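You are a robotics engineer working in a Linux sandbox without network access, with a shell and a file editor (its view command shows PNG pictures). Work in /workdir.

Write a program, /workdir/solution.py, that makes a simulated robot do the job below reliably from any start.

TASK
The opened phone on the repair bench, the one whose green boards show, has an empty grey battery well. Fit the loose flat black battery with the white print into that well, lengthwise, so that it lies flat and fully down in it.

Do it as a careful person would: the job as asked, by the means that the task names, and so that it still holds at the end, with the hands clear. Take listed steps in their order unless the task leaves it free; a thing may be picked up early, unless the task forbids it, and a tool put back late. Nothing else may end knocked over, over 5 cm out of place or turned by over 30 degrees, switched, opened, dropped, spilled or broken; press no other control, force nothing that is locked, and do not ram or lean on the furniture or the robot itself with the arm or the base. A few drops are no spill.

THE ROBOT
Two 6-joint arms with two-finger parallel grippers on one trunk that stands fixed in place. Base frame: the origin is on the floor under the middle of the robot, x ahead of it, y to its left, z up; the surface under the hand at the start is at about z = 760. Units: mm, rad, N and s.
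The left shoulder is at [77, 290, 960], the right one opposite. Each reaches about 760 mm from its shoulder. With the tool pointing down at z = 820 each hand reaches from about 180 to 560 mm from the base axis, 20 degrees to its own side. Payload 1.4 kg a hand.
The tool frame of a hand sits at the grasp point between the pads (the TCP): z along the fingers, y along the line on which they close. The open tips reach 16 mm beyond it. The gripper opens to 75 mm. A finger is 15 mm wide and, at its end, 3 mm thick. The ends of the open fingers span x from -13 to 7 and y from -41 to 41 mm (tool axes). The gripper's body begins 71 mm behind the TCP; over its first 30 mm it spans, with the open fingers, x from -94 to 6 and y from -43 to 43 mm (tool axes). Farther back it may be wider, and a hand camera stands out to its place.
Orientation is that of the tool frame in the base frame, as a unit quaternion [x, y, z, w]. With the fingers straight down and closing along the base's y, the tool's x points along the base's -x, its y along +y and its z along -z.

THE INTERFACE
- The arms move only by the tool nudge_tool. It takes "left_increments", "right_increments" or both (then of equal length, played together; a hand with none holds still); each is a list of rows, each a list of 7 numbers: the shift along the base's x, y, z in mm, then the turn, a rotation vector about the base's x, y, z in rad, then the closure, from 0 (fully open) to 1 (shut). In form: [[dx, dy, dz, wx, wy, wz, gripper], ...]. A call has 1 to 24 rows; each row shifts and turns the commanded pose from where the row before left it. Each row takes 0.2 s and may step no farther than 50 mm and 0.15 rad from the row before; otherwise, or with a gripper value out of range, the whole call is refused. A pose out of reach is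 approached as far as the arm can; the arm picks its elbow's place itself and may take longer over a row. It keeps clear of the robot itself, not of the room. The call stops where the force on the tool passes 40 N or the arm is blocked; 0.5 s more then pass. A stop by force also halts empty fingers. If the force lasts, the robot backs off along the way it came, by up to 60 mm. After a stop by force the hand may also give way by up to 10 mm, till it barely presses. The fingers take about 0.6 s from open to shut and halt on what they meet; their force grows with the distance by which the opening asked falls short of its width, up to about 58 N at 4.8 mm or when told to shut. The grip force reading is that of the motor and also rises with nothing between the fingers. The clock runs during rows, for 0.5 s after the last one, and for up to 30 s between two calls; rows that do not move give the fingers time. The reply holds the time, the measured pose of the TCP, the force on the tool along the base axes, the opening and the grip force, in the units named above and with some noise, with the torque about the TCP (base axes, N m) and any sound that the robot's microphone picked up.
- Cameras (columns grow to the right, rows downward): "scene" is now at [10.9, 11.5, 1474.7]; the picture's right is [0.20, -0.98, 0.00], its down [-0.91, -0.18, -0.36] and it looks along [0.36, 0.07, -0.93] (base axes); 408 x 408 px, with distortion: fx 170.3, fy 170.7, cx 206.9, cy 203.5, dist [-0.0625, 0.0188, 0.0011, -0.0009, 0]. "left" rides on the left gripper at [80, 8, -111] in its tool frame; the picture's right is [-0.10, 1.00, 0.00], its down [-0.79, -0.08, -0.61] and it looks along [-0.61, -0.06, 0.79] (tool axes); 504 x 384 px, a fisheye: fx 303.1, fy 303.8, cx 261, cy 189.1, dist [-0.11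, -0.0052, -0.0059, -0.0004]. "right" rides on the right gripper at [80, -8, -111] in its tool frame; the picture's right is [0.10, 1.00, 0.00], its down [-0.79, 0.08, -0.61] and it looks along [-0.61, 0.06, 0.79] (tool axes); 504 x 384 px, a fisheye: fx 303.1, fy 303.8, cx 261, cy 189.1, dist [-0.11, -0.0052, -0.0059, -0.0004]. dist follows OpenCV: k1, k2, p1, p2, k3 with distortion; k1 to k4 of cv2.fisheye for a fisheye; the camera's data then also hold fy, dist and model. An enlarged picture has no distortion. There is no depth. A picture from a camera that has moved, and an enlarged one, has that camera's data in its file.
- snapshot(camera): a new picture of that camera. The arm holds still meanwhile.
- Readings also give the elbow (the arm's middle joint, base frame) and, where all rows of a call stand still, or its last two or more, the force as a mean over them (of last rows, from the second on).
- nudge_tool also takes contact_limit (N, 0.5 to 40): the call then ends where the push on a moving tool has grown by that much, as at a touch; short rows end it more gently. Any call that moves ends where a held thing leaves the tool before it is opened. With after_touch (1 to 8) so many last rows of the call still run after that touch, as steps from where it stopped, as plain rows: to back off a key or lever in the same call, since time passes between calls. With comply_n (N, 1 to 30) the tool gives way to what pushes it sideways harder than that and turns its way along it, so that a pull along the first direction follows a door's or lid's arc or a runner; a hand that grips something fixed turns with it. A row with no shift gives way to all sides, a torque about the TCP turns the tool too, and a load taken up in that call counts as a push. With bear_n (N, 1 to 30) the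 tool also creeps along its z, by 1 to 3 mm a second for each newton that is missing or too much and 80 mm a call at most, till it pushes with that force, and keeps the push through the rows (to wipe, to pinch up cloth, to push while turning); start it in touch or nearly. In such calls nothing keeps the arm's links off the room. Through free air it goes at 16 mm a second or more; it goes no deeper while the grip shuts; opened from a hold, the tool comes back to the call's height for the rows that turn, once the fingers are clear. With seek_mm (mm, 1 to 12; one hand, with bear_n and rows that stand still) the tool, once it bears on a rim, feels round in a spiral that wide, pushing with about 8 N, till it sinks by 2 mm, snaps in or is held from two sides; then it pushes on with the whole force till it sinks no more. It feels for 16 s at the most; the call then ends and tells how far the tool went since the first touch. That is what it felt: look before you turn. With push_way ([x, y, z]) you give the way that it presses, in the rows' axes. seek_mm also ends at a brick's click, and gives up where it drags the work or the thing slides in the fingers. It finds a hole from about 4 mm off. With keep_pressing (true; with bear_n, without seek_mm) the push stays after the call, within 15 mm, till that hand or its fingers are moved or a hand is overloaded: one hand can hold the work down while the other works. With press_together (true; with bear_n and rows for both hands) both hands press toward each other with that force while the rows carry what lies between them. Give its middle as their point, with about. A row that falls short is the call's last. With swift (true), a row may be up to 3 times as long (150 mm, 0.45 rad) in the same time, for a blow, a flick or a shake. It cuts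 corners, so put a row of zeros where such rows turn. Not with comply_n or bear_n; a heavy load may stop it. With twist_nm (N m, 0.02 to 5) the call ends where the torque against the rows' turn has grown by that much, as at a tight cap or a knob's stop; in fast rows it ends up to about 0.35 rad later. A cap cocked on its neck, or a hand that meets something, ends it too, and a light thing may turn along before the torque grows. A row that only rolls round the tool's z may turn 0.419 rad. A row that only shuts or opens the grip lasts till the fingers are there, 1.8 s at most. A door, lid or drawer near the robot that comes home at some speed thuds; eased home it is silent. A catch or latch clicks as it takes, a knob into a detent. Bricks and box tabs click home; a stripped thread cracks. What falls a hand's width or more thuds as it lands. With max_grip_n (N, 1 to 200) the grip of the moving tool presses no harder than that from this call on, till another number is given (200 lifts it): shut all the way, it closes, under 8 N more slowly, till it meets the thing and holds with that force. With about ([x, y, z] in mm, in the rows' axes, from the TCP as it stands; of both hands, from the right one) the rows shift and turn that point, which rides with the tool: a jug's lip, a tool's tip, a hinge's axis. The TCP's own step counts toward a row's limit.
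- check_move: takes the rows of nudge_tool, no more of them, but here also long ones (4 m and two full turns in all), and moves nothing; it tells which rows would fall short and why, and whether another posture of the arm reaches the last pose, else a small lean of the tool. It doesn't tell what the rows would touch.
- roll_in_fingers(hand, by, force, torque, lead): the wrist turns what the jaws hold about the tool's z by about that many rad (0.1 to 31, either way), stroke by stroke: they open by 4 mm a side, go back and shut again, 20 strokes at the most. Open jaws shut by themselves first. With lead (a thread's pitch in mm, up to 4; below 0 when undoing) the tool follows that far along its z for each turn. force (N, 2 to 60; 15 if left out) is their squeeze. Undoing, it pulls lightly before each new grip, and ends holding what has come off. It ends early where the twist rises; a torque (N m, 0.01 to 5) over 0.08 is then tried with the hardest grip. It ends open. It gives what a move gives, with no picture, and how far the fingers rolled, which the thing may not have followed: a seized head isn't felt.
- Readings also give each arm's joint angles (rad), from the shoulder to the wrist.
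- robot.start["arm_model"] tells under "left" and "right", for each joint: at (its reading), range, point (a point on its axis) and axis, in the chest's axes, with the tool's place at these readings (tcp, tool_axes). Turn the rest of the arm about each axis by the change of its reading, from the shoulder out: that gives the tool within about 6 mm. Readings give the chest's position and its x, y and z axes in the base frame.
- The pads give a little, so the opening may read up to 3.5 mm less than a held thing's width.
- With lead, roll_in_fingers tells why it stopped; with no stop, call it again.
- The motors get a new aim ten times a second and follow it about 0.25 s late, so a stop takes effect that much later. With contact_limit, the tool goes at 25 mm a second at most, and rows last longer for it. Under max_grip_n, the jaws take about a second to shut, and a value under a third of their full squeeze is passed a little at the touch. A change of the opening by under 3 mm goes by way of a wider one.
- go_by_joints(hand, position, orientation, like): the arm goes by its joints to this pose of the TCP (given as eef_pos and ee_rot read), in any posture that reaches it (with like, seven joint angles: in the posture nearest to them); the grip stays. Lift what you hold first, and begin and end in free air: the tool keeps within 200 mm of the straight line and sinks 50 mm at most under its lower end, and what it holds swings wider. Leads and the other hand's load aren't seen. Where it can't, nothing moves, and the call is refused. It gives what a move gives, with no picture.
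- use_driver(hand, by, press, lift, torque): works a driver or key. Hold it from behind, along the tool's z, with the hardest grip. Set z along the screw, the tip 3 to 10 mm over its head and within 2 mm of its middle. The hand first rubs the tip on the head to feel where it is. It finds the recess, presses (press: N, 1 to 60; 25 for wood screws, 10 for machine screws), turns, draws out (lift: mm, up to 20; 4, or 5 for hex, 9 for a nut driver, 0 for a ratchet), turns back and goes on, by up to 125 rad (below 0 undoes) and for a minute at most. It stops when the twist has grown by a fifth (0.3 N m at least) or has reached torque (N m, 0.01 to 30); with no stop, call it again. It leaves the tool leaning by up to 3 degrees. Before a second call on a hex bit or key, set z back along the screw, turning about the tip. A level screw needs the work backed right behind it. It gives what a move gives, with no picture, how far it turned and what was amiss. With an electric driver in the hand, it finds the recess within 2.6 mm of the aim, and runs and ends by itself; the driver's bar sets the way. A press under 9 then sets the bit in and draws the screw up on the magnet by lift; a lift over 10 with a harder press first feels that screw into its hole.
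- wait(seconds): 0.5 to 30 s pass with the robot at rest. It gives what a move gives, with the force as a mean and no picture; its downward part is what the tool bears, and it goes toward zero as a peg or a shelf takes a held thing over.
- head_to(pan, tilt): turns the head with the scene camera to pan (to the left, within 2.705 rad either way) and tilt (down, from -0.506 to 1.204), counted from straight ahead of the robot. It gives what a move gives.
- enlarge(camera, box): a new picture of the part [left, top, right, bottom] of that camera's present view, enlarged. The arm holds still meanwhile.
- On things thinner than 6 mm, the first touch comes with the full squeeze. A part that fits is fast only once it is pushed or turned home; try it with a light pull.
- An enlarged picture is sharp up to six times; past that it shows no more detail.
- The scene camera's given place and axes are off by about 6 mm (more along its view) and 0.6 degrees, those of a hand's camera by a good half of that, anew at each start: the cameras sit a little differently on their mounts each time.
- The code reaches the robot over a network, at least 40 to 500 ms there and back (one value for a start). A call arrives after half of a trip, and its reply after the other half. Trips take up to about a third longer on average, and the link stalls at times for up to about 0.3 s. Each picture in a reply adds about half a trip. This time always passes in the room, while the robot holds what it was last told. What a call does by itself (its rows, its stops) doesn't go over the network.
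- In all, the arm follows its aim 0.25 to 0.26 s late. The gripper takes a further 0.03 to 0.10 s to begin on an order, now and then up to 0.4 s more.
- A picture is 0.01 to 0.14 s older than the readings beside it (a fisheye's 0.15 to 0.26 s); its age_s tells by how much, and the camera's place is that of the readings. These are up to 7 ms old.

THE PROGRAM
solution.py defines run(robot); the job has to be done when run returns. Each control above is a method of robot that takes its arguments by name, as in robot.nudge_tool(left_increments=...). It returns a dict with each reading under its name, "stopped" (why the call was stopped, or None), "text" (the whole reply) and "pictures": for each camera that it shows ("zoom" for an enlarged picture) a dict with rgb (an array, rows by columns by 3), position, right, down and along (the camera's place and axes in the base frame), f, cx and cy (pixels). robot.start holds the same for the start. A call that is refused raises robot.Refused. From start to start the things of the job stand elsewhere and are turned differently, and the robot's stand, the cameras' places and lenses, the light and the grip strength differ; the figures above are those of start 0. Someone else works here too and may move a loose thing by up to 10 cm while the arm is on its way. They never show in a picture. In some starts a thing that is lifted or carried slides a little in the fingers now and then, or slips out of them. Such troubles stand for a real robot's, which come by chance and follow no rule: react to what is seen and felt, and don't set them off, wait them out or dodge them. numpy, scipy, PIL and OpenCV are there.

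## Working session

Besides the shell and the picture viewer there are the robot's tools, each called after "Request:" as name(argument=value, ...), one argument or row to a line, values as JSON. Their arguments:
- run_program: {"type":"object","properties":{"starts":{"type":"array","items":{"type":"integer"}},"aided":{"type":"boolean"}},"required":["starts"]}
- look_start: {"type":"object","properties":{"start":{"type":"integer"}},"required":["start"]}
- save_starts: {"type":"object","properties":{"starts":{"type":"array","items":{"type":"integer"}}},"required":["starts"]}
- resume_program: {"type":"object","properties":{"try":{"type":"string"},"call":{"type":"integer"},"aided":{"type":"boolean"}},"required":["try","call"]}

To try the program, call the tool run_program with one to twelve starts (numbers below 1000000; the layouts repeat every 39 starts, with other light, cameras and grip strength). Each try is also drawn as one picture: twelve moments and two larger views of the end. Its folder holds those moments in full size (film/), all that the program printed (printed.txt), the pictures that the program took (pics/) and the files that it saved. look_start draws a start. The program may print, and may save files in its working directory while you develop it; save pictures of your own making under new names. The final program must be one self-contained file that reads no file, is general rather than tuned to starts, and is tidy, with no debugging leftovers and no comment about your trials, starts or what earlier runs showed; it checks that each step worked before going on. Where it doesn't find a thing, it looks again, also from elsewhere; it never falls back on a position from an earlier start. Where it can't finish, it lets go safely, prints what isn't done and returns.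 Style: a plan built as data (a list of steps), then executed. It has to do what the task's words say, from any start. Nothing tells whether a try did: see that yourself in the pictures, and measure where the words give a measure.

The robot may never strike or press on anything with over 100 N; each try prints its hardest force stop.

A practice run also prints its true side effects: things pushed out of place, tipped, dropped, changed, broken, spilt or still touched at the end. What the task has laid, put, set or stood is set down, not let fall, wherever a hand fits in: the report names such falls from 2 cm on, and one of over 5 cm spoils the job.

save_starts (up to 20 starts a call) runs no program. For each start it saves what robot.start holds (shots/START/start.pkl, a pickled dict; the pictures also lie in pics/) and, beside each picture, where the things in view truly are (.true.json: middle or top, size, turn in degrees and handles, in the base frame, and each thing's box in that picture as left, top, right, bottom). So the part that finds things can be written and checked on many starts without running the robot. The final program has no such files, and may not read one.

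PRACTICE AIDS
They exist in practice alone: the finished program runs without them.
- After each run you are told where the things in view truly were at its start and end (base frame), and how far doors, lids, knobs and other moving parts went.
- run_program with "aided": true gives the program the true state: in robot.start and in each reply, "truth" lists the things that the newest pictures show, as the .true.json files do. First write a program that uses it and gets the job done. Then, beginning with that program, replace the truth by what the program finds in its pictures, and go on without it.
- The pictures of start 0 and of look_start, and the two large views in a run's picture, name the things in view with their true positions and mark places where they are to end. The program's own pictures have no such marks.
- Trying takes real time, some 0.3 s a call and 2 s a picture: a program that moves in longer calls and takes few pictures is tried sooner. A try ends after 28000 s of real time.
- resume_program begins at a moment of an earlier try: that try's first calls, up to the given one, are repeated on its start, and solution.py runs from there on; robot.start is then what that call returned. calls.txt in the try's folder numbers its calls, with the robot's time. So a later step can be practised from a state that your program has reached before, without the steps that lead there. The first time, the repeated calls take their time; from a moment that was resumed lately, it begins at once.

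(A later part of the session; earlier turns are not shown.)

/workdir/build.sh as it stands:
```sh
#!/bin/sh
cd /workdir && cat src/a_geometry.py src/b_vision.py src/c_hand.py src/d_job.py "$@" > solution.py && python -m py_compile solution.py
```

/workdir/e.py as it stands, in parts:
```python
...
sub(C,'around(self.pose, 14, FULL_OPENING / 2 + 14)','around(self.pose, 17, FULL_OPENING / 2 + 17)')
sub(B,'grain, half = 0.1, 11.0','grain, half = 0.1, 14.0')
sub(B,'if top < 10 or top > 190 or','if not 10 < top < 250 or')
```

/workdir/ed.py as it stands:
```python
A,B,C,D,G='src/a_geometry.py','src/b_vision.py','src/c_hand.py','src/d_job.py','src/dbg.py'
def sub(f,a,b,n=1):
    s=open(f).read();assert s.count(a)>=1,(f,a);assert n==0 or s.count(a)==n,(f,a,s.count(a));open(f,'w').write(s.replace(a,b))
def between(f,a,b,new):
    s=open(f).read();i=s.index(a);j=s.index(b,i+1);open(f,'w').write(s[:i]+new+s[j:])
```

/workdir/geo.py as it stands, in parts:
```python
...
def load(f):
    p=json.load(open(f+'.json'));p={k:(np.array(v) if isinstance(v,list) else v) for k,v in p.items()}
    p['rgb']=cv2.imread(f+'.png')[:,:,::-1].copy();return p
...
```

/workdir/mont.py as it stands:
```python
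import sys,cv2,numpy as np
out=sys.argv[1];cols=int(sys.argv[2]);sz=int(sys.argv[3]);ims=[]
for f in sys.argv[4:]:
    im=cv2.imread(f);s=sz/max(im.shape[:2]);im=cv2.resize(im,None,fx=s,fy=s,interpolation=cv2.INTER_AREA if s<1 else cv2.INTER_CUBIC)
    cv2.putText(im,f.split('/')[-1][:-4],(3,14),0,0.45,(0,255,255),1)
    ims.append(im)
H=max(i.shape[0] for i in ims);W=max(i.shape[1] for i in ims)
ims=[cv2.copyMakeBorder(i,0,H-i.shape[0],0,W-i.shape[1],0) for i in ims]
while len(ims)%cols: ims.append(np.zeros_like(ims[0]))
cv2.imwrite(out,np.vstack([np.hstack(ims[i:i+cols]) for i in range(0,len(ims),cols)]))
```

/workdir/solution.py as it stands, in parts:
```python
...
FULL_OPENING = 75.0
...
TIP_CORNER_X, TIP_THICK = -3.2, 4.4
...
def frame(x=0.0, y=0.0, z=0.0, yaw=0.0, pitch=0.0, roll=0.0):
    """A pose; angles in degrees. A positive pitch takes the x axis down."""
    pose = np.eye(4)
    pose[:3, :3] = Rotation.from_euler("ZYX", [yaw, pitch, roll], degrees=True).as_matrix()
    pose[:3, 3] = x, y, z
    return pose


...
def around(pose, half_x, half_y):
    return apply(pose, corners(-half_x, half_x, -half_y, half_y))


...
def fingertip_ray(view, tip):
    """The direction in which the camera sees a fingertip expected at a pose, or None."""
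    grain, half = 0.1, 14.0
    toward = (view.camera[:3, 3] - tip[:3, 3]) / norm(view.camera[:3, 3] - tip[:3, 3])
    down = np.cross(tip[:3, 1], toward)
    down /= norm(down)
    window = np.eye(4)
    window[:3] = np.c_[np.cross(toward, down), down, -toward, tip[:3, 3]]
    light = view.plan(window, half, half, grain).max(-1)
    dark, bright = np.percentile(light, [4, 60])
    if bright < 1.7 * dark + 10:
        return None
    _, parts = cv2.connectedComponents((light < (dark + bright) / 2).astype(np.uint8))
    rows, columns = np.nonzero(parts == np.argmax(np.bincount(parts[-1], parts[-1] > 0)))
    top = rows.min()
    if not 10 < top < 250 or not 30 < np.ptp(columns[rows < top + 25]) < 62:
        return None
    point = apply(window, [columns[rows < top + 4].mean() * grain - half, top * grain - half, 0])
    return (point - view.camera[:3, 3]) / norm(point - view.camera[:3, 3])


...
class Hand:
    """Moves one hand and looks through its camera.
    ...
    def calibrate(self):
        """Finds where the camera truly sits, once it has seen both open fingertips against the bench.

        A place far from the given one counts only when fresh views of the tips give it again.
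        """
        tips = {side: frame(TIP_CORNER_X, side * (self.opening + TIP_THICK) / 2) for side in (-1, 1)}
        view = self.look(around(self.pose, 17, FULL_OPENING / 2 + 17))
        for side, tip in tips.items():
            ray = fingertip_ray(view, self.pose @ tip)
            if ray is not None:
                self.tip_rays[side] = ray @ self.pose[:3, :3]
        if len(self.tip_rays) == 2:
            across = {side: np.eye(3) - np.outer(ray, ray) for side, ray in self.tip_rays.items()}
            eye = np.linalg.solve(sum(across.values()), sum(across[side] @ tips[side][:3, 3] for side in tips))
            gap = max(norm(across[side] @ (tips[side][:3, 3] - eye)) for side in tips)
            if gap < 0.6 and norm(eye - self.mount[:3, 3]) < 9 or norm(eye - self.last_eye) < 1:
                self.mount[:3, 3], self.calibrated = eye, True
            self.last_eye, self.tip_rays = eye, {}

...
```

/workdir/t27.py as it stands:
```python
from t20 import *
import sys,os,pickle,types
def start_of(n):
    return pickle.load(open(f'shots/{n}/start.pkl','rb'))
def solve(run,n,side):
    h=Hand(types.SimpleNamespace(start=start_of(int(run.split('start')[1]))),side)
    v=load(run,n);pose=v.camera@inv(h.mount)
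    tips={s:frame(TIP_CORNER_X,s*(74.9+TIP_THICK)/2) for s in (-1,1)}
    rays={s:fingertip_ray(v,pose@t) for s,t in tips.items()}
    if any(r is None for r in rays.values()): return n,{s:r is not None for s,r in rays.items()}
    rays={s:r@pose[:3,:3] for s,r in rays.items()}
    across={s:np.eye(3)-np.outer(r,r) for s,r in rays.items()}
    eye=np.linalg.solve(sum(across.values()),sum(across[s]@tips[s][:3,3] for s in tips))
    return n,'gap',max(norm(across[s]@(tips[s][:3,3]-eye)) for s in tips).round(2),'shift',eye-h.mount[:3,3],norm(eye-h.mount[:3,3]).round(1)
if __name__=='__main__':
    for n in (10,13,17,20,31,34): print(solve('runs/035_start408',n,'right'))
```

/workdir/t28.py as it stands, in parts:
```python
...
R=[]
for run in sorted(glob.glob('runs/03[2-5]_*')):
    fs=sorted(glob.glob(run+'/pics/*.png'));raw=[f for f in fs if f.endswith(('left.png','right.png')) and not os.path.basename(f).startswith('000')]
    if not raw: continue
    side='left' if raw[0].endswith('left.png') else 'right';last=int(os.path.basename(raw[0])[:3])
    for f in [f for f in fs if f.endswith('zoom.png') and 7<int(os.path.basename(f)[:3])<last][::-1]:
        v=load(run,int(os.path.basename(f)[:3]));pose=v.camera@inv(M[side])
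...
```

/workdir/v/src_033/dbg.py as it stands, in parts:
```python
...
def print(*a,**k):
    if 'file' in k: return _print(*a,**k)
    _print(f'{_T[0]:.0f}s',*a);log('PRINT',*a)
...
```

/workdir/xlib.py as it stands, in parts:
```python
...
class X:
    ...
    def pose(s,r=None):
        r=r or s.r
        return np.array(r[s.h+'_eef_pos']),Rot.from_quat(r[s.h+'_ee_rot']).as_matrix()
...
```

```bash
cd /workdir; cat > t29.py <<'E'
from t27 import *
import solution as S,inspect
from collections import Counter
st=start_of(408);M={s:Hand(types.SimpleNamespace(start=st),s).mount for s in ('left','right')}
src=inspect.getsource(fingertip_ray);ns=dict(vars(S));exec(src.replace('0.1, 14.0','0.1, 11.0').replace('top < 250','top < 190'),ns);old=ns['fingertip_ray']
C=Counter();D=[]
for run in sorted(glob.glob('runs/03[2-5]_*')):
    fs=sorted(glob.glob(run+'/pics/*.png'));raw=[f for f in fs if f.endswith(('left.png','right.png')) and not os.path.basename(f).startswith('000')]
    if not raw: continue
    side='left' if raw[0].endswith('left.png') else 'right';last=int(os.path.basename(raw[0])[:3])
    for f in [f for f in fs if f.endswith('zoom.png') and 7<int(os.path.basename(f)[:3])<last]:
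        v=load(run,int(os.path.basename(f)[:3]));pose=v.camera@inv(M[side])
        w=copy.copy(v);w.rgb=np.pad(v.rgb,((40,40),(40,40),(0,0)),mode='edge');w.centre=v.centre+40
        for s in (-1,1):
            t=pose@frame(TIP_CORNER_X,s*(74.9+TIP_THICK)/2)
            r=[g(u,t) for g,u in ((old,v),(fingertip_ray,v),(fingertip_ray,w))]
            C[run[5:8]>='034',tuple(x is not None for x in r)]+=1
            if r[0] is not None and r[2] is not None: D.append(150*norm(r[0]-r[2]))
for k in sorted(C): print(k,C[k])
print(np.percentile(D,[50,90,100]))
E
python t29.py
```

```text
(False, (False, False, False)) 28
(False, (False, False, True)) 2
(False, (True, False, False)) 3
(False, (True, False, True)) 9
(False, (True, True, False)) 1
(False, (True, True, True)) 41
(True, (False, False, False)) 5
(True, (True, False, True)) 2
(True, (True, True, True)) 39
[0.   0.02 0.11]
```

```bash
cd /workdir; python - <<'E'
from ed import *
sub(C,'around(self.pose, 17, FULL_OPENING / 2 + 17)','around(self.pose, 24, FULL_OPENING / 2 + 24)')
E
./build.sh; awk 'length>120' solution.py; md5sum solution.py
```

```text
5dbaa05e64643df2530a9ec8c7a43bda  solution.py
```

Request:
run_program(
  starts=[408,419,420,421,422,423],
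)

```text
start 408: the program ran to its end; ended at 111 s after 71 calls; force stops 0; side effects: none; picture: runs/037_start408/film.png
truly, at the start (base frame, mm): fitted battery middle [566.0, -97.0, 762.0], turned -36.0 degrees; phone battery well top [338.0, 101.0, 762.0], turned 135.0 degrees; opened phone middle [346.0, 92.0, 763.0], turned 135.0 degrees; steel parts dish middle [445.0, 198.0, 768.0], turned 135.0 degrees; flux tin lid middle [308.0, 350.0, 776.0], turned 135.0 degrees; straight tweezers leg middle [501.0, 243.0, 764.0], turned to -0.0 degrees (shut 0.0, open 2.0); flux tin middle [308.0, 350.0, 768.0], turned 135.0 degrees; straight tweezers middle [494.0, 252.0, 761.0], turned 133.0 degrees; yellow screen cloth middle [547.0, 105.0, 761.0]; nylon spudger middle [394.0, 351.0, 762.0], turned 137.0 degrees; SIM card tray middle [474.0, 331.0, 764.0], turned 136.0 degrees; SIM card tray middle [496.0, 342.0, 764.0], turned 138.0 degrees; opening pick middle [414.0, 399.0, 763.0], turned -175.0 degrees; inner cover middle [559.0, -219.0, 761.0], turned 135.0 degrees; SIM card tray middle [516.0, 357.0, 764.0], turned 124.0 degrees; opening pick middle [460.0, 402.0, 763.0], turned 135.0 degrees
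truly, at the end (base frame, mm): fitted battery middle [337.0, 102.0, 764.0], turned 135.0 degrees; phone battery well top [337.0, 101.0, 762.0], turned 135.0 degrees; flux tin lid middle [308.0, 350.0, 776.0], turned 135.0 degrees; flux tin middle [308.0, 350.0, 768.0], turned 135.0 degrees; glass dish middle [212.0, 481.0, 775.0], turned 135.0 degrees; speaker module middle [359.0, 450.0, 765.0], turned 125.0 degrees; nylon spudger middle [394.0, 351.0, 762.0], turned 137.0 degrees; suction cup middle [315.0, 523.0, 781.0], turned 165.0 degrees; camera module middle [386.0, 466.0, 765.0], turned 155.0 degrees; opening pick middle [414.0, 399.0, 763.0], turned -175.0 degrees; opening pick middle [460.0, 402.0, 763.0], turned 135.0 degrees; green bottle cap middle [458.0, 458.0, 766.0], turned 135.0 degrees; battery tester middle [124.0, 548.0, 767.0], turned 135.0 degrees; SIM card tray middle [474.0, 331.0, 764.0], turned 136.0 degrees; peg jaw middle [492.0, 436.0, 767.0], turned to -0.0 degrees (shut 0.0, open 24.0); green clamp peg middle [492.0, 441.0, 767.0], turned 177.0 degrees
truly, parts that move: straight tweezers leg turns from 0 (shut) to 2 (open) degrees: -0 at the start, -0 to -0 on the way, -0 at the end; peg jaw turns from 0 (shut) to 24 (open) degrees: -0 at the start, -0 to -0 on the way, -0 at the end
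Done: the battery lies flat in the well.

start 419: the program ran to its end; ended at 191 s after 121 calls; force stops 0; side effects: none; picture: runs/037_start419/film.png
truly, at the start (base frame, mm): fitted battery middle [513.0, -148.0, 762.0], turned -51.0 degrees; phone battery well top [373.0, 65.0, 762.0], turned 135.0 degrees; opened phone middle [382.0, 57.0, 763.0], turned 135.0 degrees; steel parts dish middle [481.0, 163.0, 768.0], turned 135.0 degrees; flux tin lid middle [343.0, 315.0, 776.0], turned 135.0 degrees; flux tin middle [343.0, 315.0, 768.0], turned 135.0 degrees; nylon spudger middle [429.0, 316.0, 762.0], turned 137.0 degrees; straight tweezers leg middle [537.0, 208.0, 764.0], turned to -0.0 degrees (shut 0.0, open 2.0); straight tweezers middle [529.0, 216.0, 761.0], turned 133.0 degrees; SIM card tray middle [509.0, 296.0, 764.0], turned 136.0 degrees; inner cover middle [594.0, -255.0, 761.0], turned 135.0 degrees; yellow screen cloth middle [582.0, 70.0, 761.0]; opening pick middle [449.0, 363.0, 763.0], turned -175.0 degrees; SIM card tray middle [532.0, 307.0, 764.0], turned 138.0 degrees; opening pick middle [495.0, 367.0, 763.0], turned 135.0 degrees; speaker module middle [394.0, 415.0, 765.0], turned 125.0 degrees
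truly, at the end (base frame, mm): fitted battery middle [374.0, 64.0, 764.0], turned 135.0 degrees; phone battery well top [373.0, 65.0, 762.0], turned 135.0 degrees; glass dish middle [247.0, 445.0, 775.0], turned 135.0 degrees; flux tin lid middle [343.0, 315.0, 776.0], turned 135.0 degrees; flux tin middle [343.0, 315.0, 768.0], turned 135.0 degrees; suction cup middle [350.0, 487.0, 781.0], turned 165.0 degrees; speaker module middle [394.0, 415.0, 765.0], turned 125.0 degrees; battery tester middle [159.0, 513.0, 767.0], turned 135.0 degrees; camera module middle [421.0, 431.0, 765.0], turned 155.0 degrees; nylon spudger middle [429.0, 316.0, 762.0], turned 137.0 degrees; opening pick middle [449.0, 363.0, 763.0], turned -175.0 degrees; battery test button middle [161.0, 559.0, 775.0], slid to -0.0 (shut 0.0, open 2.0); opening pick middle [495.0, 367.0, 763.0], turned 135.0 degrees; green bottle cap middle [493.0, 423.0, 766.0], turned 135.0 degrees; dark parts pot middle [368.0, 612.0, 778.0], turned 135.0 degrees; white cleaning brush middle [447.0, 571.0, 770.0], turned -117.0 degrees
truly, parts that move: straight tweezers leg turns from 0 (shut) to 2 (open) degrees: -0 at the start, -0 to -0 on the way, -0 at the end; battery test button slides from 0 (shut) to 2 (open) mm: -0 at the start, -0 to -0 on the way, -0 at the end
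Could not pick up the battery: the battery has moved.
Done: the battery lies flat in the well.

start 420: the program ran to its end; ended at 118 s after 79 calls; force stops 0; side effects: none; picture: runs/037_start420/film.png
truly, at the start (base frame, mm): fitted battery middle [518.0, -104.0, 762.0], turned -14.0 degrees; phone battery well top [409.0, 30.0, 762.0], turned 135.0 degrees; opened phone middle [417.0, 21.0, 763.0], turned 135.0 degrees; flux tin lid middle [378.0, 279.0, 776.0], turned 135.0 degrees; flux tin middle [378.0, 279.0, 768.0], turned 135.0 degrees; steel parts dish middle [516.0, 127.0, 768.0], turned 135.0 degrees; nylon spudger middle [465.0, 281.0, 762.0], turned 137.0 degrees; straight tweezers leg middle [572.0, 173.0, 764.0], turned to -0.0 degrees (shut 0.0, open 2.0); straight tweezers middle [564.0, 181.0, 761.0], turned 133.0 degrees; SIM card tray middle [544.0, 260.0, 764.0], turned 136.0 degrees; opening pick middle [484.0, 328.0, 763.0], turned -175.0 degrees; speaker module middle [429.0, 380.0, 765.0], turned 125.0 degrees; SIM card tray middle [567.0, 271.0, 764.0], turned 138.0 degrees; glass dish middle [283.0, 410.0, 775.0], turned 135.0 degrees; opening pick middle [531.0, 332.0, 763.0], turned 135.0 degrees; yellow screen cloth middle [618.0, 34.0, 761.0]
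truly, at the end (base frame, mm): fitted battery middle [408.0, 31.0, 764.0], turned 135.0 degrees; phone battery well top [408.0, 30.0, 762.0], turned 135.0 degrees; glass dish middle [283.0, 410.0, 775.0], turned 135.0 degrees; battery tester middle [194.0, 477.0, 767.0], turned 135.0 degrees; flux tin lid middle [378.0, 279.0, 776.0], turned 135.0 degrees; suction cup middle [385.0, 452.0, 781.0], turned 165.0 degrees; battery test button middle [197.0, 523.0, 775.0], slid to -0.0 (shut 0.0, open 2.0); flux tin middle [378.0, 279.0, 768.0], turned 135.0 degrees; speaker module middle [429.0, 380.0, 765.0], turned 125.0 degrees; camera module middle [457.0, 395.0, 765.0], turned 155.0 degrees; nylon spudger middle [465.0, 281.0, 762.0], turned 137.0 degrees; opening pick middle [484.0, 328.0, 763.0], turned -175.0 degrees; dark parts pot middle [404.0, 576.0, 778.0], turned 135.0 degrees; solder reel middle [71.0, 537.0, 772.0], turned 135.0 degrees; blue flux brush middle [449.0, 558.0, 766.0], turned 140.0 degrees; white cleaning brush middle [483.0, 536.0, 770.0], turned -117.0 degrees
truly, parts that move: straight tweezers leg turns from 0 (shut) to 2 (open) degrees: -0 at the start, -0 to -0 on the way, -0 at the end; battery test button slides from 0 (shut) to 2 (open) mm: -0 at the start, -0 to -0 on the way, -0 at the end
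Could not pick up the battery: the battery has moved.
Done: the battery lies flat in the well.

start 421: the program ran to its end; ended at 135 s after 88 calls; force stops 0; side effects: none; picture: runs/037_start421/film.png
truly, at the start (base frame, mm): fitted battery middle [440.0, -106.0, 762.0], turned 81.0 degrees; phone battery well top [373.0, 65.0, 762.0], turned 135.0 degrees; opened phone middle [382.0, 57.0, 763.0], turned 135.0 degrees; steel parts dish middle [481.0, 163.0, 768.0], turned 135.0 degrees; flux tin lid middle [343.0, 315.0, 776.0], turned 135.0 degrees; flux tin middle [343.0, 315.0, 768.0], turned 135.0 degrees; inner cover middle [594.0, -255.0, 761.0], turned 135.0 degrees; nylon spudger middle [429.0, 316.0, 762.0], turned 137.0 degrees; straight tweezers leg middle [537.0, 208.0, 764.0], turned to -0.0 degrees (shut 0.0, open 2.0); straight tweezers middle [529.0, 216.0, 761.0], turned 133.0 degrees; SIM card tray middle [509.0, 296.0, 764.0], turned 136.0 degrees; yellow screen cloth middle [582.0, 70.0, 761.0]; opening pick middle [449.0, 363.0, 763.0], turned -175.0 degrees; SIM card tray middle [532.0, 307.0, 764.0], turned 138.0 degrees; opening pick middle [495.0, 367.0, 763.0], turned 135.0 degrees; speaker module middle [394.0, 415.0, 765.0], turned 125.0 degrees
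truly, at the end (base frame, mm): fitted battery middle [373.0, 65.0, 764.0], turned -45.0 degrees; phone battery well top [373.0, 65.0, 762.0], turned 135.0 degrees; glass dish middle [247.0, 445.0, 775.0], turned 135.0 degrees; flux tin lid middle [343.0, 315.0, 776.0], turned 135.0 degrees; flux tin middle [343.0, 315.0, 768.0], turned 135.0 degrees; suction cup middle [350.0, 487.0, 781.0], turned 165.0 degrees; speaker module middle [394.0, 415.0, 765.0], turned 125.0 degrees; battery tester middle [159.0, 513.0, 767.0], turned 135.0 degrees; camera module middle [421.0, 431.0, 765.0], turned 155.0 degrees; nylon spudger middle [429.0, 316.0, 762.0], turned 137.0 degrees; opening pick middle [449.0, 363.0, 763.0], turned -175.0 degrees; battery test button middle [161.0, 559.0, 775.0], slid to -0.0 (shut 0.0, open 2.0); opening pick middle [495.0, 367.0, 763.0], turned 135.0 degrees; green bottle cap middle [493.0, 423.0, 766.0], turned 135.0 degrees; dark parts pot middle [368.0, 612.0, 778.0], turned 135.0 degrees; white cleaning brush middle [447.0, 571.0, 770.0], turned -117.0 degrees
truly, parts that move: straight tweezers leg turns from 0 (shut) to 2 (open) degrees: -0 at the start, -0 to -0 on the way, -0 at the end; battery test button slides from 0 (shut) to 2 (open) mm: -0 at the start, -0 to -0 on the way, -0 at the end
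Done: the battery lies flat in the well.

start 422: the program ran to its end; ended at 106 s after 65 calls; force stops 0; side effects: none; picture: runs/037_start422/film.png
truly, at the start (base frame, mm): fitted battery middle [543.0, -133.0, 762.0], turned -109.0 degrees; phone battery well top [373.0, 65.0, 762.0], turned 135.0 degrees; opened phone middle [382.0, 57.0, 763.0], turned 135.0 degrees; inner cover middle [594.0, -255.0, 761.0], turned 135.0 degrees; flux tin lid middle [343.0, 315.0, 776.0], turned 135.0 degrees; flux tin middle [343.0, 315.0, 768.0], turned 135.0 degrees; steel parts dish middle [481.0, 163.0, 768.0], turned 135.0 degrees; nylon spudger middle [429.0, 316.0, 762.0], turned 137.0 degrees; straight tweezers leg middle [537.0, 208.0, 764.0], turned to -0.0 degrees (shut 0.0, open 2.0); straight tweezers middle [529.0, 216.0, 761.0], turned 133.0 degrees; cracked screen glass middle [672.0, -71.0, 769.0], turned -134.0 degrees; cracked phone middle [672.0, -71.0, 764.0], turned -134.0 degrees; yellow screen cloth middle [582.0, 70.0, 761.0]; SIM card tray middle [509.0, 296.0, 764.0], turned 136.0 degrees; opening pick middle [449.0, 363.0, 763.0], turned -175.0 degrees; glass dish middle [247.0, 445.0, 775.0], turned 135.0 degrees
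truly, at the end (base frame, mm): fitted battery middle [372.0, 65.0, 764.0], turned -46.0 degrees; phone battery well top [373.0, 65.0, 762.0], turned 135.0 degrees; glass dish middle [247.0, 445.0, 775.0], turned 135.0 degrees; flux tin lid middle [343.0, 315.0, 776.0], turned 135.0 degrees; flux tin middle [343.0, 315.0, 768.0], turned 135.0 degrees; suction cup middle [350.0, 487.0, 781.0], turned 165.0 degrees; speaker module middle [394.0, 415.0, 765.0], turned 125.0 degrees; camera module middle [421.0, 431.0, 765.0], turned 155.0 degrees; battery tester middle [159.0, 513.0, 767.0], turned 135.0 degrees; nylon spudger middle [429.0, 316.0, 762.0], turned 137.0 degrees; opening pick middle [449.0, 363.0, 763.0], turned -175.0 degrees; battery test button middle [161.0, 559.0, 775.0], slid to -0.0 (shut 0.0, open 2.0); opening pick middle [495.0, 367.0, 763.0], turned 135.0 degrees; green bottle cap middle [493.0, 423.0, 766.0], turned 135.0 degrees; dark parts pot middle [368.0, 612.0, 778.0], turned 135.0 degrees; white cleaning brush middle [447.0, 571.0, 770.0], turned -117.0 degrees
truly, parts that move: straight tweezers leg turns from 0 (shut) to 2 (open) degrees: -0 at the start, -0 to -0 on the way, -0 at the end; battery test button slides from 0 (shut) to 2 (open) mm: -0 at the start, -0 to -0 on the way, -0 at the end
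Done: the battery lies flat in the well.

start 423: the program ran to its end; ended at 95 s after 67 calls; force stops 0; side effects: none; picture: runs/037_start423/film.png
truly, at the start (base frame, mm): fitted battery middle [465.0, -107.0, 762.0], turned -175.0 degrees; phone battery well top [373.0, 65.0, 762.0], turned 135.0 degrees; opened phone middle [382.0, 57.0, 763.0], turned 135.0 degrees; flux tin lid middle [343.0, 315.0, 776.0], turned 135.0 degrees; steel parts dish middle [481.0, 163.0, 768.0], turned 135.0 degrees; flux tin middle [343.0, 315.0, 768.0], turned 135.0 degrees; nylon spudger middle [429.0, 316.0, 762.0], turned 137.0 degrees; straight tweezers leg middle [537.0, 208.0, 764.0], turned to -0.0 degrees (shut 0.0, open 2.0); straight tweezers middle [529.0, 216.0, 761.0], turned 133.0 degrees; SIM card tray middle [509.0, 296.0, 764.0], turned 136.0 degrees; opening pick middle [449.0, 363.0, 763.0], turned -175.0 degrees; SIM card tray middle [532.0, 307.0, 764.0], turned 138.0 degrees; yellow screen cloth middle [582.0, 70.0, 761.0]; speaker module middle [394.0, 415.0, 765.0], turned 125.0 degrees; opening pick middle [495.0, 367.0, 763.0], turned 135.0 degrees; SIM card tray middle [551.0, 321.0, 764.0], turned 124.0 degrees
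truly, at the end (base frame, mm): fitted battery middle [374.0, 64.0, 764.0], turned 135.0 degrees; phone battery well top [373.0, 65.0, 762.0], turned 135.0 degrees; glass dish middle [247.0, 445.0, 775.0], turned 135.0 degrees; flux tin lid middle [343.0, 315.0, 776.0], turned 135.0 degrees; flux tin middle [343.0, 315.0, 768.0], turned 135.0 degrees; suction cup middle [350.0, 487.0, 781.0], turned 165.0 degrees; speaker module middle [394.0, 415.0, 765.0], turned 125.0 degrees; camera module middle [421.0, 431.0, 765.0], turned 155.0 degrees; nylon spudger middle [429.0, 316.0, 762.0], turned 137.0 degrees; battery tester middle [159.0, 513.0, 767.0], turned 135.0 degrees; opening pick middle [449.0, 363.0, 763.0], turned -175.0 degrees; battery test button middle [161.0, 559.0, 775.0], slid to -0.0 (shut 0.0, open 2.0); opening pick middle [495.0, 367.0, 763.0], turned 135.0 degrees; green bottle cap middle [493.0, 423.0, 766.0], turned 135.0 degrees; white cleaning brush middle [447.0, 571.0, 770.0], turned -117.0 degrees; dark parts pot middle [368.0, 612.0, 778.0], turned 135.0 degrees
truly, parts that move: straight tweezers leg turns from 0 (shut) to 2 (open) degrees: -0 at the start, -0 to -0 on the way, -0 at the end; battery test button slides from 0 (shut) to 2 (open) mm: -0 at the start, -0 to -0 on the way, -0 at the end
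Done: the battery lies flat in the well.
```

Request:
run_program(
  starts=[424,425,426,427,428,442,470,512],
)

```text
start 424: the program ran to its end; ended at 94 s after 67 calls; force stops 0; side effects: none; picture: runs/038_start424/film.png
truly, at the start (base frame, mm): fitted battery middle [467.0, -180.0, 762.0], turned -144.0 degrees; phone battery well top [409.0, 30.0, 762.0], turned 135.0 degrees; opened phone middle [417.0, 21.0, 763.0], turned 135.0 degrees; flux tin lid middle [378.0, 279.0, 776.0], turned 135.0 degrees; steel parts dish middle [516.0, 127.0, 768.0], turned 135.0 degrees; flux tin middle [378.0, 279.0, 768.0], turned 135.0 degrees; nylon spudger middle [465.0, 281.0, 762.0], turned 137.0 degrees; straight tweezers leg middle [572.0, 173.0, 764.0], turned to -0.0 degrees (shut 0.0, open 2.0); straight tweezers middle [564.0, 181.0, 761.0], turned 133.0 degrees; SIM card tray middle [544.0, 260.0, 764.0], turned 136.0 degrees; opening pick middle [484.0, 328.0, 763.0], turned -175.0 degrees; yellow screen cloth middle [618.0, 34.0, 761.0]; SIM card tray middle [567.0, 271.0, 764.0], turned 138.0 degrees; inner cover middle [629.0, -290.0, 761.0], turned 135.0 degrees; speaker module middle [429.0, 380.0, 765.0], turned 125.0 degrees; opening pick middle [531.0, 332.0, 763.0], turned 135.0 degrees
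truly, at the end (base frame, mm): fitted battery middle [408.0, 31.0, 764.0], turned -46.0 degrees; phone battery well top [408.0, 30.0, 762.0], turned 135.0 degrees; glass dish middle [283.0, 410.0, 775.0], turned 135.0 degrees; battery tester middle [194.0, 477.0, 767.0], turned 135.0 degrees; flux tin lid middle [378.0, 279.0, 776.0], turned 135.0 degrees; suction cup middle [385.0, 452.0, 781.0], turned 165.0 degrees; flux tin middle [378.0, 279.0, 768.0], turned 135.0 degrees; speaker module middle [429.0, 380.0, 765.0], turned 125.0 degrees; camera module middle [457.0, 395.0, 765.0], turned 155.0 degrees; nylon spudger middle [465.0, 281.0, 762.0], turned 137.0 degrees; opening pick middle [484.0, 328.0, 763.0], turned -175.0 degrees; dark parts pot middle [404.0, 576.0, 778.0], turned 135.0 degrees; solder reel middle [71.0, 537.0, 772.0], turned 135.0 degrees; blue flux brush middle [449.0, 558.0, 766.0], turned 140.0 degrees; white cleaning brush middle [483.0, 536.0, 770.0], turned -117.0 degrees; green bottle cap middle [528.0, 387.0, 766.0], turned 135.0 degrees
truly, parts that move: straight tweezers leg turns from 0 (shut) to 2 (open) degrees: -0 at the start, -0 to -0 on the way, -0 at the end; battery test button slides from 0 (shut) to 2 (open) mm: -0 at the start, -0 to -0 on the way, -0 at the end
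Done: the battery lies flat in the well.

start 425: the program ran to its end; ended at 106 s after 78 calls; force stops 0; side effects: none; picture: runs/038_start425/film.png
truly, at the start (base frame, mm): fitted battery middle [511.0, -126.0, 762.0], turned 51.0 degrees; phone battery well top [373.0, 65.0, 762.0], turned 135.0 degrees; opened phone middle [382.0, 57.0, 763.0], turned 135.0 degrees; steel parts dish middle [481.0, 163.0, 768.0], turned 135.0 degrees; flux tin lid middle [343.0, 315.0, 776.0], turned 135.0 degrees; flux tin middle [343.0, 315.0, 768.0], turned 135.0 degrees; straight tweezers leg middle [537.0, 208.0, 764.0], turned to -0.0 degrees (shut 0.0, open 2.0); straight tweezers middle [529.0, 216.0, 761.0], turned 133.0 degrees; nylon spudger middle [429.0, 316.0, 762.0], turned 137.0 degrees; yellow screen cloth middle [582.0, 70.0, 761.0]; SIM card tray middle [509.0, 296.0, 764.0], turned 136.0 degrees; opening pick middle [449.0, 363.0, 763.0], turned -175.0 degrees; SIM card tray middle [532.0, 307.0, 764.0], turned 138.0 degrees; opening pick middle [495.0, 367.0, 763.0], turned 135.0 degrees; SIM card tray middle [551.0, 321.0, 764.0], turned 124.0 degrees; speaker module middle [394.0, 415.0, 765.0], turned 125.0 degrees
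truly, at the end (base frame, mm): fitted battery middle [374.0, 65.0, 764.0], turned -45.0 degrees; phone battery well top [373.0, 65.0, 762.0], turned 135.0 degrees; glass dish middle [247.0, 445.0, 775.0], turned 135.0 degrees; flux tin lid middle [343.0, 315.0, 776.0], turned 135.0 degrees; flux tin middle [343.0, 315.0, 768.0], turned 135.0 degrees; suction cup middle [350.0, 487.0, 781.0], turned 165.0 degrees; speaker module middle [394.0, 415.0, 765.0], turned 125.0 degrees; battery tester middle [159.0, 513.0, 767.0], turned 135.0 degrees; camera module middle [421.0, 431.0, 765.0], turned 155.0 degrees; nylon spudger middle [429.0, 316.0, 762.0], turned 137.0 degrees; opening pick middle [449.0, 363.0, 763.0], turned -175.0 degrees; green bottle cap middle [493.0, 423.0, 766.0], turned 135.0 degrees; opening pick middle [495.0, 367.0, 763.0], turned 135.0 degrees; dark parts pot middle [368.0, 612.0, 778.0], turned 135.0 degrees; white cleaning brush middle [447.0, 571.0, 770.0], turned -117.0 degrees; blue flux brush middle [414.0, 594.0, 766.0], turned 140.0 degrees
truly, parts that move: straight tweezers leg turns from 0 (shut) to 2 (open) degrees: -0 at the start, -0 to -0 on the way, -0 at the end
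Could not pick up the battery: the battery has moved.
Done: the battery lies flat in the well.

start 426: the program ran to its end; ended at 108 s after 70 calls; force stops 0; side effects: none; picture: runs/038_start426/film.png
truly, at the start (base frame, mm): fitted battery middle [441.0, -105.0, 762.0], turned 166.0 degrees; phone battery well top [338.0, 101.0, 762.0], turned 135.0 degrees; opened phone middle [346.0, 92.0, 763.0], turned 135.0 degrees; steel parts dish middle [445.0, 198.0, 768.0], turned 135.0 degrees; flux tin lid middle [308.0, 350.0, 776.0], turned 135.0 degrees; flux tin middle [308.0, 350.0, 768.0], turned 135.0 degrees; nylon spudger middle [394.0, 351.0, 762.0], turned 137.0 degrees; straight tweezers leg middle [501.0, 243.0, 764.0], turned to -0.0 degrees (shut 0.0, open 2.0); straight tweezers middle [494.0, 252.0, 761.0], turned 133.0 degrees; SIM card tray middle [474.0, 331.0, 764.0], turned 136.0 degrees; yellow screen cloth middle [547.0, 105.0, 761.0]; opening pick middle [414.0, 399.0, 763.0], turned -175.0 degrees; SIM card tray middle [496.0, 342.0, 764.0], turned 138.0 degrees; inner cover middle [559.0, -219.0, 761.0], turned 135.0 degrees; opening pick middle [460.0, 402.0, 763.0], turned 135.0 degrees; SIM card tray middle [516.0, 357.0, 764.0], turned 124.0 degrees
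truly, at the end (base frame, mm): fitted battery middle [339.0, 100.0, 764.0], turned 135.0 degrees; phone battery well top [338.0, 100.0, 762.0], turned 135.0 degrees; flux tin lid middle [308.0, 350.0, 776.0], turned 135.0 degrees; flux tin middle [308.0, 350.0, 768.0], turned 135.0 degrees; glass dish middle [212.0, 481.0, 775.0], turned 135.0 degrees; speaker module middle [359.0, 450.0, 765.0], turned 125.0 degrees; nylon spudger middle [394.0, 351.0, 762.0], turned 137.0 degrees; suction cup middle [315.0, 523.0, 781.0], turned 165.0 degrees; camera module middle [386.0, 466.0, 765.0], turned 155.0 degrees; opening pick middle [414.0, 399.0, 763.0], turned -175.0 degrees; opening pick middle [460.0, 402.0, 763.0], turned 135.0 degrees; green bottle cap middle [458.0, 458.0, 766.0], turned 135.0 degrees; SIM card tray middle [474.0, 331.0, 764.0], turned 136.0 degrees; battery tester middle [124.0, 548.0, 767.0], turned 135.0 degrees; peg jaw middle [492.0, 436.0, 767.0], turned to -0.0 degrees (shut 0.0, open 24.0); green clamp peg middle [492.0, 441.0, 767.0], turned 177.0 degrees
truly, parts that move: straight tweezers leg turns from 0 (shut) to 2 (open) degrees: -0 at the start, -0 to -0 on the way, -0 at the end; peg jaw turns from 0 (shut) to 24 (open) degrees: -0 at the start, -0 to -0 on the way, -0 at the end
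Done: the battery lies flat in the well.

start 427: the program ran to its end; ended at 97 s after 71 calls; force stops 0; side effects: none; picture: runs/038_start427/film.png
truly, at the start (base frame, mm): fitted battery middle [473.0, -46.0, 762.0], turned -158.0 degrees; phone battery well top [373.0, 65.0, 762.0], turned 135.0 degrees; flux tin lid middle [343.0, 315.0, 776.0], turned 135.0 degrees; flux tin middle [343.0, 315.0, 768.0], turned 135.0 degrees; steel parts dish middle [481.0, 163.0, 768.0], turned 135.0 degrees; nylon spudger middle [429.0, 316.0, 762.0], turned 137.0 degrees; opened phone middle [382.0, 57.0, 763.0], turned 135.0 degrees; SIM card tray middle [509.0, 296.0, 764.0], turned 136.0 degrees; straight tweezers leg middle [537.0, 208.0, 764.0], turned to -0.0 degrees (shut 0.0, open 2.0); opening pick middle [449.0, 363.0, 763.0], turned -175.0 degrees; straight tweezers middle [529.0, 216.0, 761.0], turned 133.0 degrees; SIM card tray middle [532.0, 307.0, 764.0], turned 138.0 degrees; opening pick middle [495.0, 367.0, 763.0], turned 135.0 degrees; speaker module middle [394.0, 415.0, 765.0], turned 125.0 degrees; SIM card tray middle [551.0, 321.0, 764.0], turned 124.0 degrees; camera module middle [421.0, 431.0, 765.0], turned 155.0 degrees
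truly, at the end (base frame, mm): fitted battery middle [371.0, 65.0, 764.0], turned -45.0 degrees; phone battery well top [372.0, 65.0, 762.0], turned 135.0 degrees; glass dish middle [247.0, 445.0, 775.0], turned 135.0 degrees; flux tin lid middle [343.0, 315.0, 776.0], turned 135.0 degrees; flux tin middle [343.0, 315.0, 768.0], turned 135.0 degrees; suction cup middle [350.0, 487.0, 781.0], turned 165.0 degrees; speaker module middle [394.0, 415.0, 765.0], turned 125.0 degrees; battery tester middle [159.0, 513.0, 767.0], turned 135.0 degrees; camera module middle [421.0, 431.0, 765.0], turned 155.0 degrees; nylon spudger middle [429.0, 316.0, 762.0], turned 137.0 degrees; opening pick middle [449.0, 363.0, 763.0], turned -175.0 degrees; battery test button middle [161.0, 559.0, 775.0], slid to -0.0 (shut 0.0, open 2.0); opening pick middle [495.0, 367.0, 763.0], turned 135.0 degrees; green bottle cap middle [493.0, 423.0, 766.0], turned 135.0 degrees; dark parts pot middle [368.0, 612.0, 778.0], turned 135.0 degrees; white cleaning brush middle [447.0, 571.0, 770.0], turned -117.0 degrees
truly, parts that move: straight tweezers leg turns from 0 (shut) to 2 (open) degrees: -0 at the start, -0 to -0 on the way, -0 at the end; battery test button slides from 0 (shut) to 2 (open) mm: -0 at the start, -0 to -0 on the way, -0 at the end
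Done: the battery lies flat in the well.

start 428: the program ran to its end; ended at 171 s after 107 calls; force stops 0; side effects: none; picture: runs/038_start428/film.png
truly, at the start (base frame, mm): fitted battery middle [527.0, -166.0, 762.0], turned -62.0 degrees; phone battery well top [409.0, 30.0, 762.0], turned 135.0 degrees; opened phone middle [417.0, 21.0, 763.0], turned 135.0 degrees; flux tin lid middle [378.0, 279.0, 776.0], turned 135.0 degrees; flux tin middle [378.0, 279.0, 768.0], turned 135.0 degrees; steel parts dish middle [516.0, 127.0, 768.0], turned 135.0 degrees; nylon spudger middle [465.0, 281.0, 762.0], turned 137.0 degrees; straight tweezers leg middle [572.0, 173.0, 764.0], turned to -0.0 degrees (shut 0.0, open 2.0); SIM card tray middle [544.0, 260.0, 764.0], turned 136.0 degrees; opening pick middle [484.0, 328.0, 763.0], turned -175.0 degrees; glass dish middle [283.0, 410.0, 775.0], turned 135.0 degrees; yellow screen cloth middle [618.0, 34.0, 761.0]; speaker module middle [429.0, 380.0, 765.0], turned 125.0 degrees; SIM card tray middle [567.0, 271.0, 764.0], turned 138.0 degrees; opening pick middle [531.0, 332.0, 763.0], turned 135.0 degrees; camera module middle [457.0, 395.0, 765.0], turned 155.0 degrees
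truly, at the end (base frame, mm): fitted battery middle [409.0, 29.0, 764.0], turned -45.0 degrees; phone battery well top [409.0, 30.0, 762.0], turned 135.0 degrees; glass dish middle [283.0, 410.0, 775.0], turned 135.0 degrees; battery tester middle [194.0, 477.0, 767.0], turned 135.0 degrees; flux tin lid middle [378.0, 279.0, 776.0], turned 135.0 degrees; suction cup middle [385.0, 452.0, 781.0], turned 165.0 degrees; flux tin middle [378.0, 279.0, 768.0], turned 135.0 degrees; speaker module middle [429.0, 380.0, 765.0], turned 125.0 degrees; camera module middle [457.0, 395.0, 765.0], turned 155.0 degrees; nylon spudger middle [465.0, 281.0, 762.0], turned 137.0 degrees; opening pick middle [484.0, 328.0, 763.0], turned -175.0 degrees; dark parts pot middle [404.0, 576.0, 778.0], turned 135.0 degrees; solder reel middle [71.0, 537.0, 772.0], turned 135.0 degrees; blue flux brush middle [449.0, 558.0, 766.0], turned 140.0 degrees; white cleaning brush middle [483.0, 536.0, 770.0], turned -117.0 degrees; green bottle cap middle [528.0, 387.0, 766.0], turned 135.0 degrees
truly, parts that move: straight tweezers leg turns from 0 (shut) to 2 (open) degrees: -0 at the start, -0 to -0 on the way, -0 at the end
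Could not pick up the battery with the other hand: the battery does not show where it was.
Done: the battery lies flat in the well.

start 442: the program ran to its end; ended at 322 s after 175 calls; force stops 0; side effects: none; picture: runs/038_start442/film.png
truly, at the start (base frame, mm): fitted battery middle [608.0, -100.0, 762.0], turned -47.0 degrees; phone battery well top [444.0, 65.0, 762.0], turned 135.0 degrees; opened phone middle [453.0, 57.0, 763.0], turned 135.0 degrees; flux tin lid middle [414.0, 315.0, 776.0], turned 135.0 degrees; flux tin middle [414.0, 315.0, 768.0], turned 135.0 degrees; steel parts dish middle [552.0, 163.0, 768.0], turned 135.0 degrees; nylon spudger middle [500.0, 316.0, 762.0], turned 137.0 degrees; glass dish middle [318.0, 445.0, 775.0], turned 135.0 degrees; opening pick middle [520.0, 363.0, 763.0], turned -175.0 degrees; straight tweezers leg middle [608.0, 208.0, 764.0], turned to -0.0 degrees (shut 0.0, open 2.0); straight tweezers middle [600.0, 216.0, 761.0], turned 133.0 degrees; SIM card tray middle [580.0, 296.0, 764.0], turned 136.0 degrees; speaker module middle [465.0, 415.0, 765.0], turned 125.0 degrees; SIM card tray middle [603.0, 307.0, 764.0], turned 138.0 degrees; opening pick middle [566.0, 367.0, 763.0], turned 135.0 degrees; camera module middle [492.0, 431.0, 765.0], turned 155.0 degrees
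truly, at the end (base frame, mm): fitted battery middle [445.0, 65.0, 764.0], turned -45.0 degrees; phone battery well top [444.0, 65.0, 762.0], turned 135.0 degrees; glass dish middle [318.0, 445.0, 775.0], turned 135.0 degrees; battery tester middle [230.0, 513.0, 767.0], turned 135.0 degrees; flux tin lid middle [414.0, 315.0, 776.0], turned 135.0 degrees; flux tin middle [414.0, 315.0, 768.0], turned 135.0 degrees; suction cup middle [421.0, 487.0, 781.0], turned 165.0 degrees; speaker module middle [465.0, 415.0, 765.0], turned 125.0 degrees; camera module middle [492.0, 431.0, 765.0], turned 155.0 degrees; nylon spudger middle [500.0, 316.0, 762.0], turned 137.0 degrees; opening pick middle [520.0, 363.0, 763.0], turned -175.0 degrees; dark parts pot middle [439.0, 612.0, 778.0], turned 135.0 degrees; opening pick middle [566.0, 367.0, 763.0], turned 135.0 degrees; blue flux brush middle [484.0, 594.0, 766.0], turned 140.0 degrees; green bottle cap middle [564.0, 423.0, 766.0], turned 135.0 degrees; white cleaning brush middle [518.0, 571.0, 770.0], turned -117.0 degrees
truly, parts that move: straight tweezers leg turns from 0 (shut) to 2 (open) degrees: -0 at the start, -0 to -0 on the way, -0 at the end; battery test button slides from 0 (shut) to 2 (open) mm: -0 at the start, -0 to -0 on the way, -0 at the end
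Could not slide the battery to where it can be gripped: the fingertips do not get down on the battery.
Done: the battery lies flat in the well.

start 470: the program ran to its end; ended at 99 s after 69 calls; force stops 0; side effects: none; picture: runs/038_start470/film.png
truly, at the start (base frame, mm): fitted battery middle [537.0, -100.0, 762.0], turned 138.0 degrees; phone battery well top [373.0, 65.0, 762.0], turned 135.0 degrees; opened phone middle [382.0, 57.0, 763.0], turned 135.0 degrees; steel parts dish middle [481.0, 163.0, 768.0], turned 135.0 degrees; flux tin lid middle [343.0, 315.0, 776.0], turned 135.0 degrees; flux tin middle [343.0, 315.0, 768.0], turned 135.0 degrees; nylon spudger middle [429.0, 316.0, 762.0], turned 137.0 degrees; inner cover middle [594.0, -255.0, 761.0], turned 135.0 degrees; straight tweezers leg middle [537.0, 208.0, 764.0], turned to -0.0 degrees (shut 0.0, open 2.0); straight tweezers middle [529.0, 216.0, 761.0], turned 133.0 degrees; yellow screen cloth middle [582.0, 70.0, 761.0]; SIM card tray middle [509.0, 296.0, 764.0], turned 136.0 degrees; opening pick middle [449.0, 363.0, 763.0], turned -175.0 degrees; SIM card tray middle [532.0, 307.0, 764.0], turned 138.0 degrees; speaker module middle [394.0, 415.0, 765.0], turned 125.0 degrees; glass dish middle [247.0, 445.0, 775.0], turned 135.0 degrees
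truly, at the end (base frame, mm): fitted battery middle [373.0, 66.0, 764.0], turned -46.0 degrees; phone battery well top [373.0, 65.0, 762.0], turned 135.0 degrees; glass dish middle [247.0, 445.0, 775.0], turned 135.0 degrees; flux tin lid middle [343.0, 315.0, 776.0], turned 135.0 degrees; flux tin middle [343.0, 315.0, 768.0], turned 135.0 degrees; suction cup middle [350.0, 487.0, 781.0], turned 165.0 degrees; speaker module middle [394.0, 415.0, 765.0], turned 125.0 degrees; battery tester middle [159.0, 513.0, 767.0], turned 135.0 degrees; camera module middle [421.0, 431.0, 765.0], turned 155.0 degrees; nylon spudger middle [429.0, 316.0, 762.0], turned 137.0 degrees; opening pick middle [449.0, 363.0, 763.0], turned -175.0 degrees; battery test button middle [161.0, 559.0, 775.0], slid to -0.0 (shut 0.0, open 2.0); green bottle cap middle [493.0, 423.0, 766.0], turned 135.0 degrees; opening pick middle [495.0, 367.0, 763.0], turned 135.0 degrees; dark parts pot middle [368.0, 612.0, 778.0], turned 135.0 degrees; white cleaning brush middle [447.0, 571.0, 770.0], turned -117.0 degrees
truly, parts that move: straight tweezers leg turns from 0 (shut) to 2 (open) degrees: -0 at the start, -0 to -0 on the way, -0 at the end; battery test button slides from 0 (shut) to 2 (open) mm: -0 at the start, -0 to -0 on the way, -0 at the end
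Done: the battery lies flat in the well.

start 512: the program ran to its end; ended at 90 s after 64 calls; force stops 0; side effects: none; picture: runs/038_start512/film.png
truly, at the start (base frame, mm): fitted battery middle [518.0, -13.0, 762.0], turned 9.0 degrees; phone battery well top [409.0, 101.0, 762.0], turned 135.0 degrees; opened phone middle [417.0, 92.0, 763.0], turned 135.0 degrees; flux tin lid middle [378.0, 350.0, 776.0], turned 135.0 degrees; steel parts dish middle [516.0, 198.0, 768.0], turned 135.0 degrees; flux tin middle [378.0, 350.0, 768.0], turned 135.0 degrees; nylon spudger middle [465.0, 351.0, 762.0], turned 137.0 degrees; straight tweezers leg middle [572.0, 243.0, 764.0], turned to -0.0 degrees (shut 0.0, open 2.0); straight tweezers middle [564.0, 252.0, 761.0], turned 133.0 degrees; inner cover middle [629.0, -219.0, 761.0], turned 135.0 degrees; SIM card tray middle [544.0, 331.0, 764.0], turned 136.0 degrees; yellow screen cloth middle [618.0, 105.0, 761.0]; opening pick middle [484.0, 399.0, 763.0], turned -175.0 degrees; SIM card tray middle [567.0, 342.0, 764.0], turned 138.0 degrees; speaker module middle [429.0, 450.0, 765.0], turned 125.0 degrees; glass dish middle [283.0, 481.0, 775.0], turned 135.0 degrees
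truly, at the end (base frame, mm): fitted battery middle [410.0, 101.0, 764.0], turned -45.0 degrees; phone battery well top [409.0, 101.0, 762.0], turned 135.0 degrees; glass dish middle [283.0, 481.0, 775.0], turned 135.0 degrees; flux tin lid middle [378.0, 350.0, 776.0], turned 135.0 degrees; flux tin middle [378.0, 350.0, 768.0], turned 135.0 degrees; battery tester middle [194.0, 548.0, 767.0], turned 135.0 degrees; suction cup middle [385.0, 523.0, 781.0], turned 165.0 degrees; speaker module middle [429.0, 450.0, 765.0], turned 125.0 degrees; nylon spudger middle [465.0, 351.0, 762.0], turned 137.0 degrees; camera module middle [457.0, 466.0, 765.0], turned 155.0 degrees; opening pick middle [484.0, 399.0, 763.0], turned -175.0 degrees; opening pick middle [531.0, 402.0, 763.0], turned 135.0 degrees; green bottle cap middle [528.0, 458.0, 766.0], turned 135.0 degrees; SIM card tray middle [544.0, 331.0, 764.0], turned 136.0 degrees; dark parts pot middle [404.0, 647.0, 778.0], turned 135.0 degrees; white cleaning brush middle [483.0, 607.0, 770.0], turned -117.0 degrees
truly, parts that move: straight tweezers leg turns from 0 (shut) to 2 (open) degrees: -0 at the start, -0 to -0 on the way, -0 at the end; battery test button slides from 0 (shut) to 2 (open) mm: -0 at the start, -0 to -0 on the way, -0 at the end
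Done: the battery lies flat in the well.
```

```bash
cd /workdir; md5sum solution.py runs/038_start512/solution.py; grep -c "open(\|truth\|_LOG" solution.py; F=""; for r in runs/037_* runs/038_*; do f=$(ls $r/pics/*_zoom.png | sort | tail -1); cp $f /tmp/end_${r##*start}.png; F="$F /tmp/end_${r##*start}.png"; done; python mont.py /tmp/m.png 5 240 $F; grep -h "left the tool" runs/03[78]_*/printed.txt | wc -l
```

```text
5dbaa05e64643df2530a9ec8c7a43bda  solution.py
5dbaa05e64643df2530a9ec8c7a43bda  runs/038_start512/solution.py
0
0
```

View /tmp/m.png

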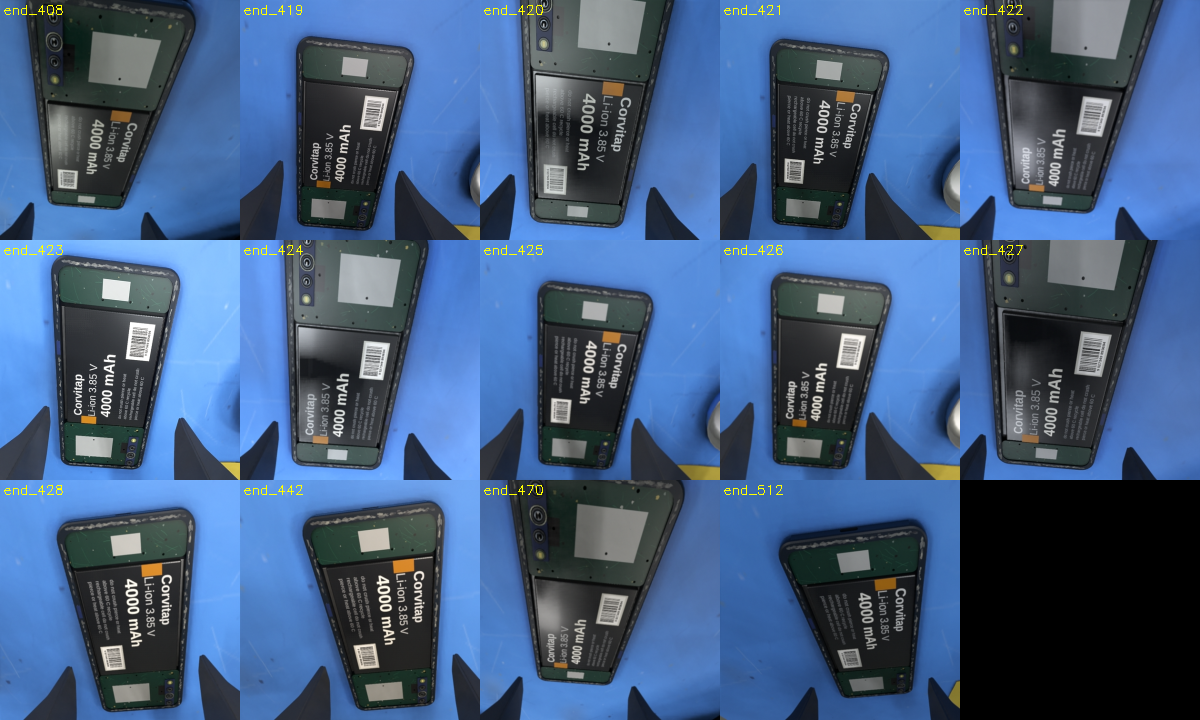

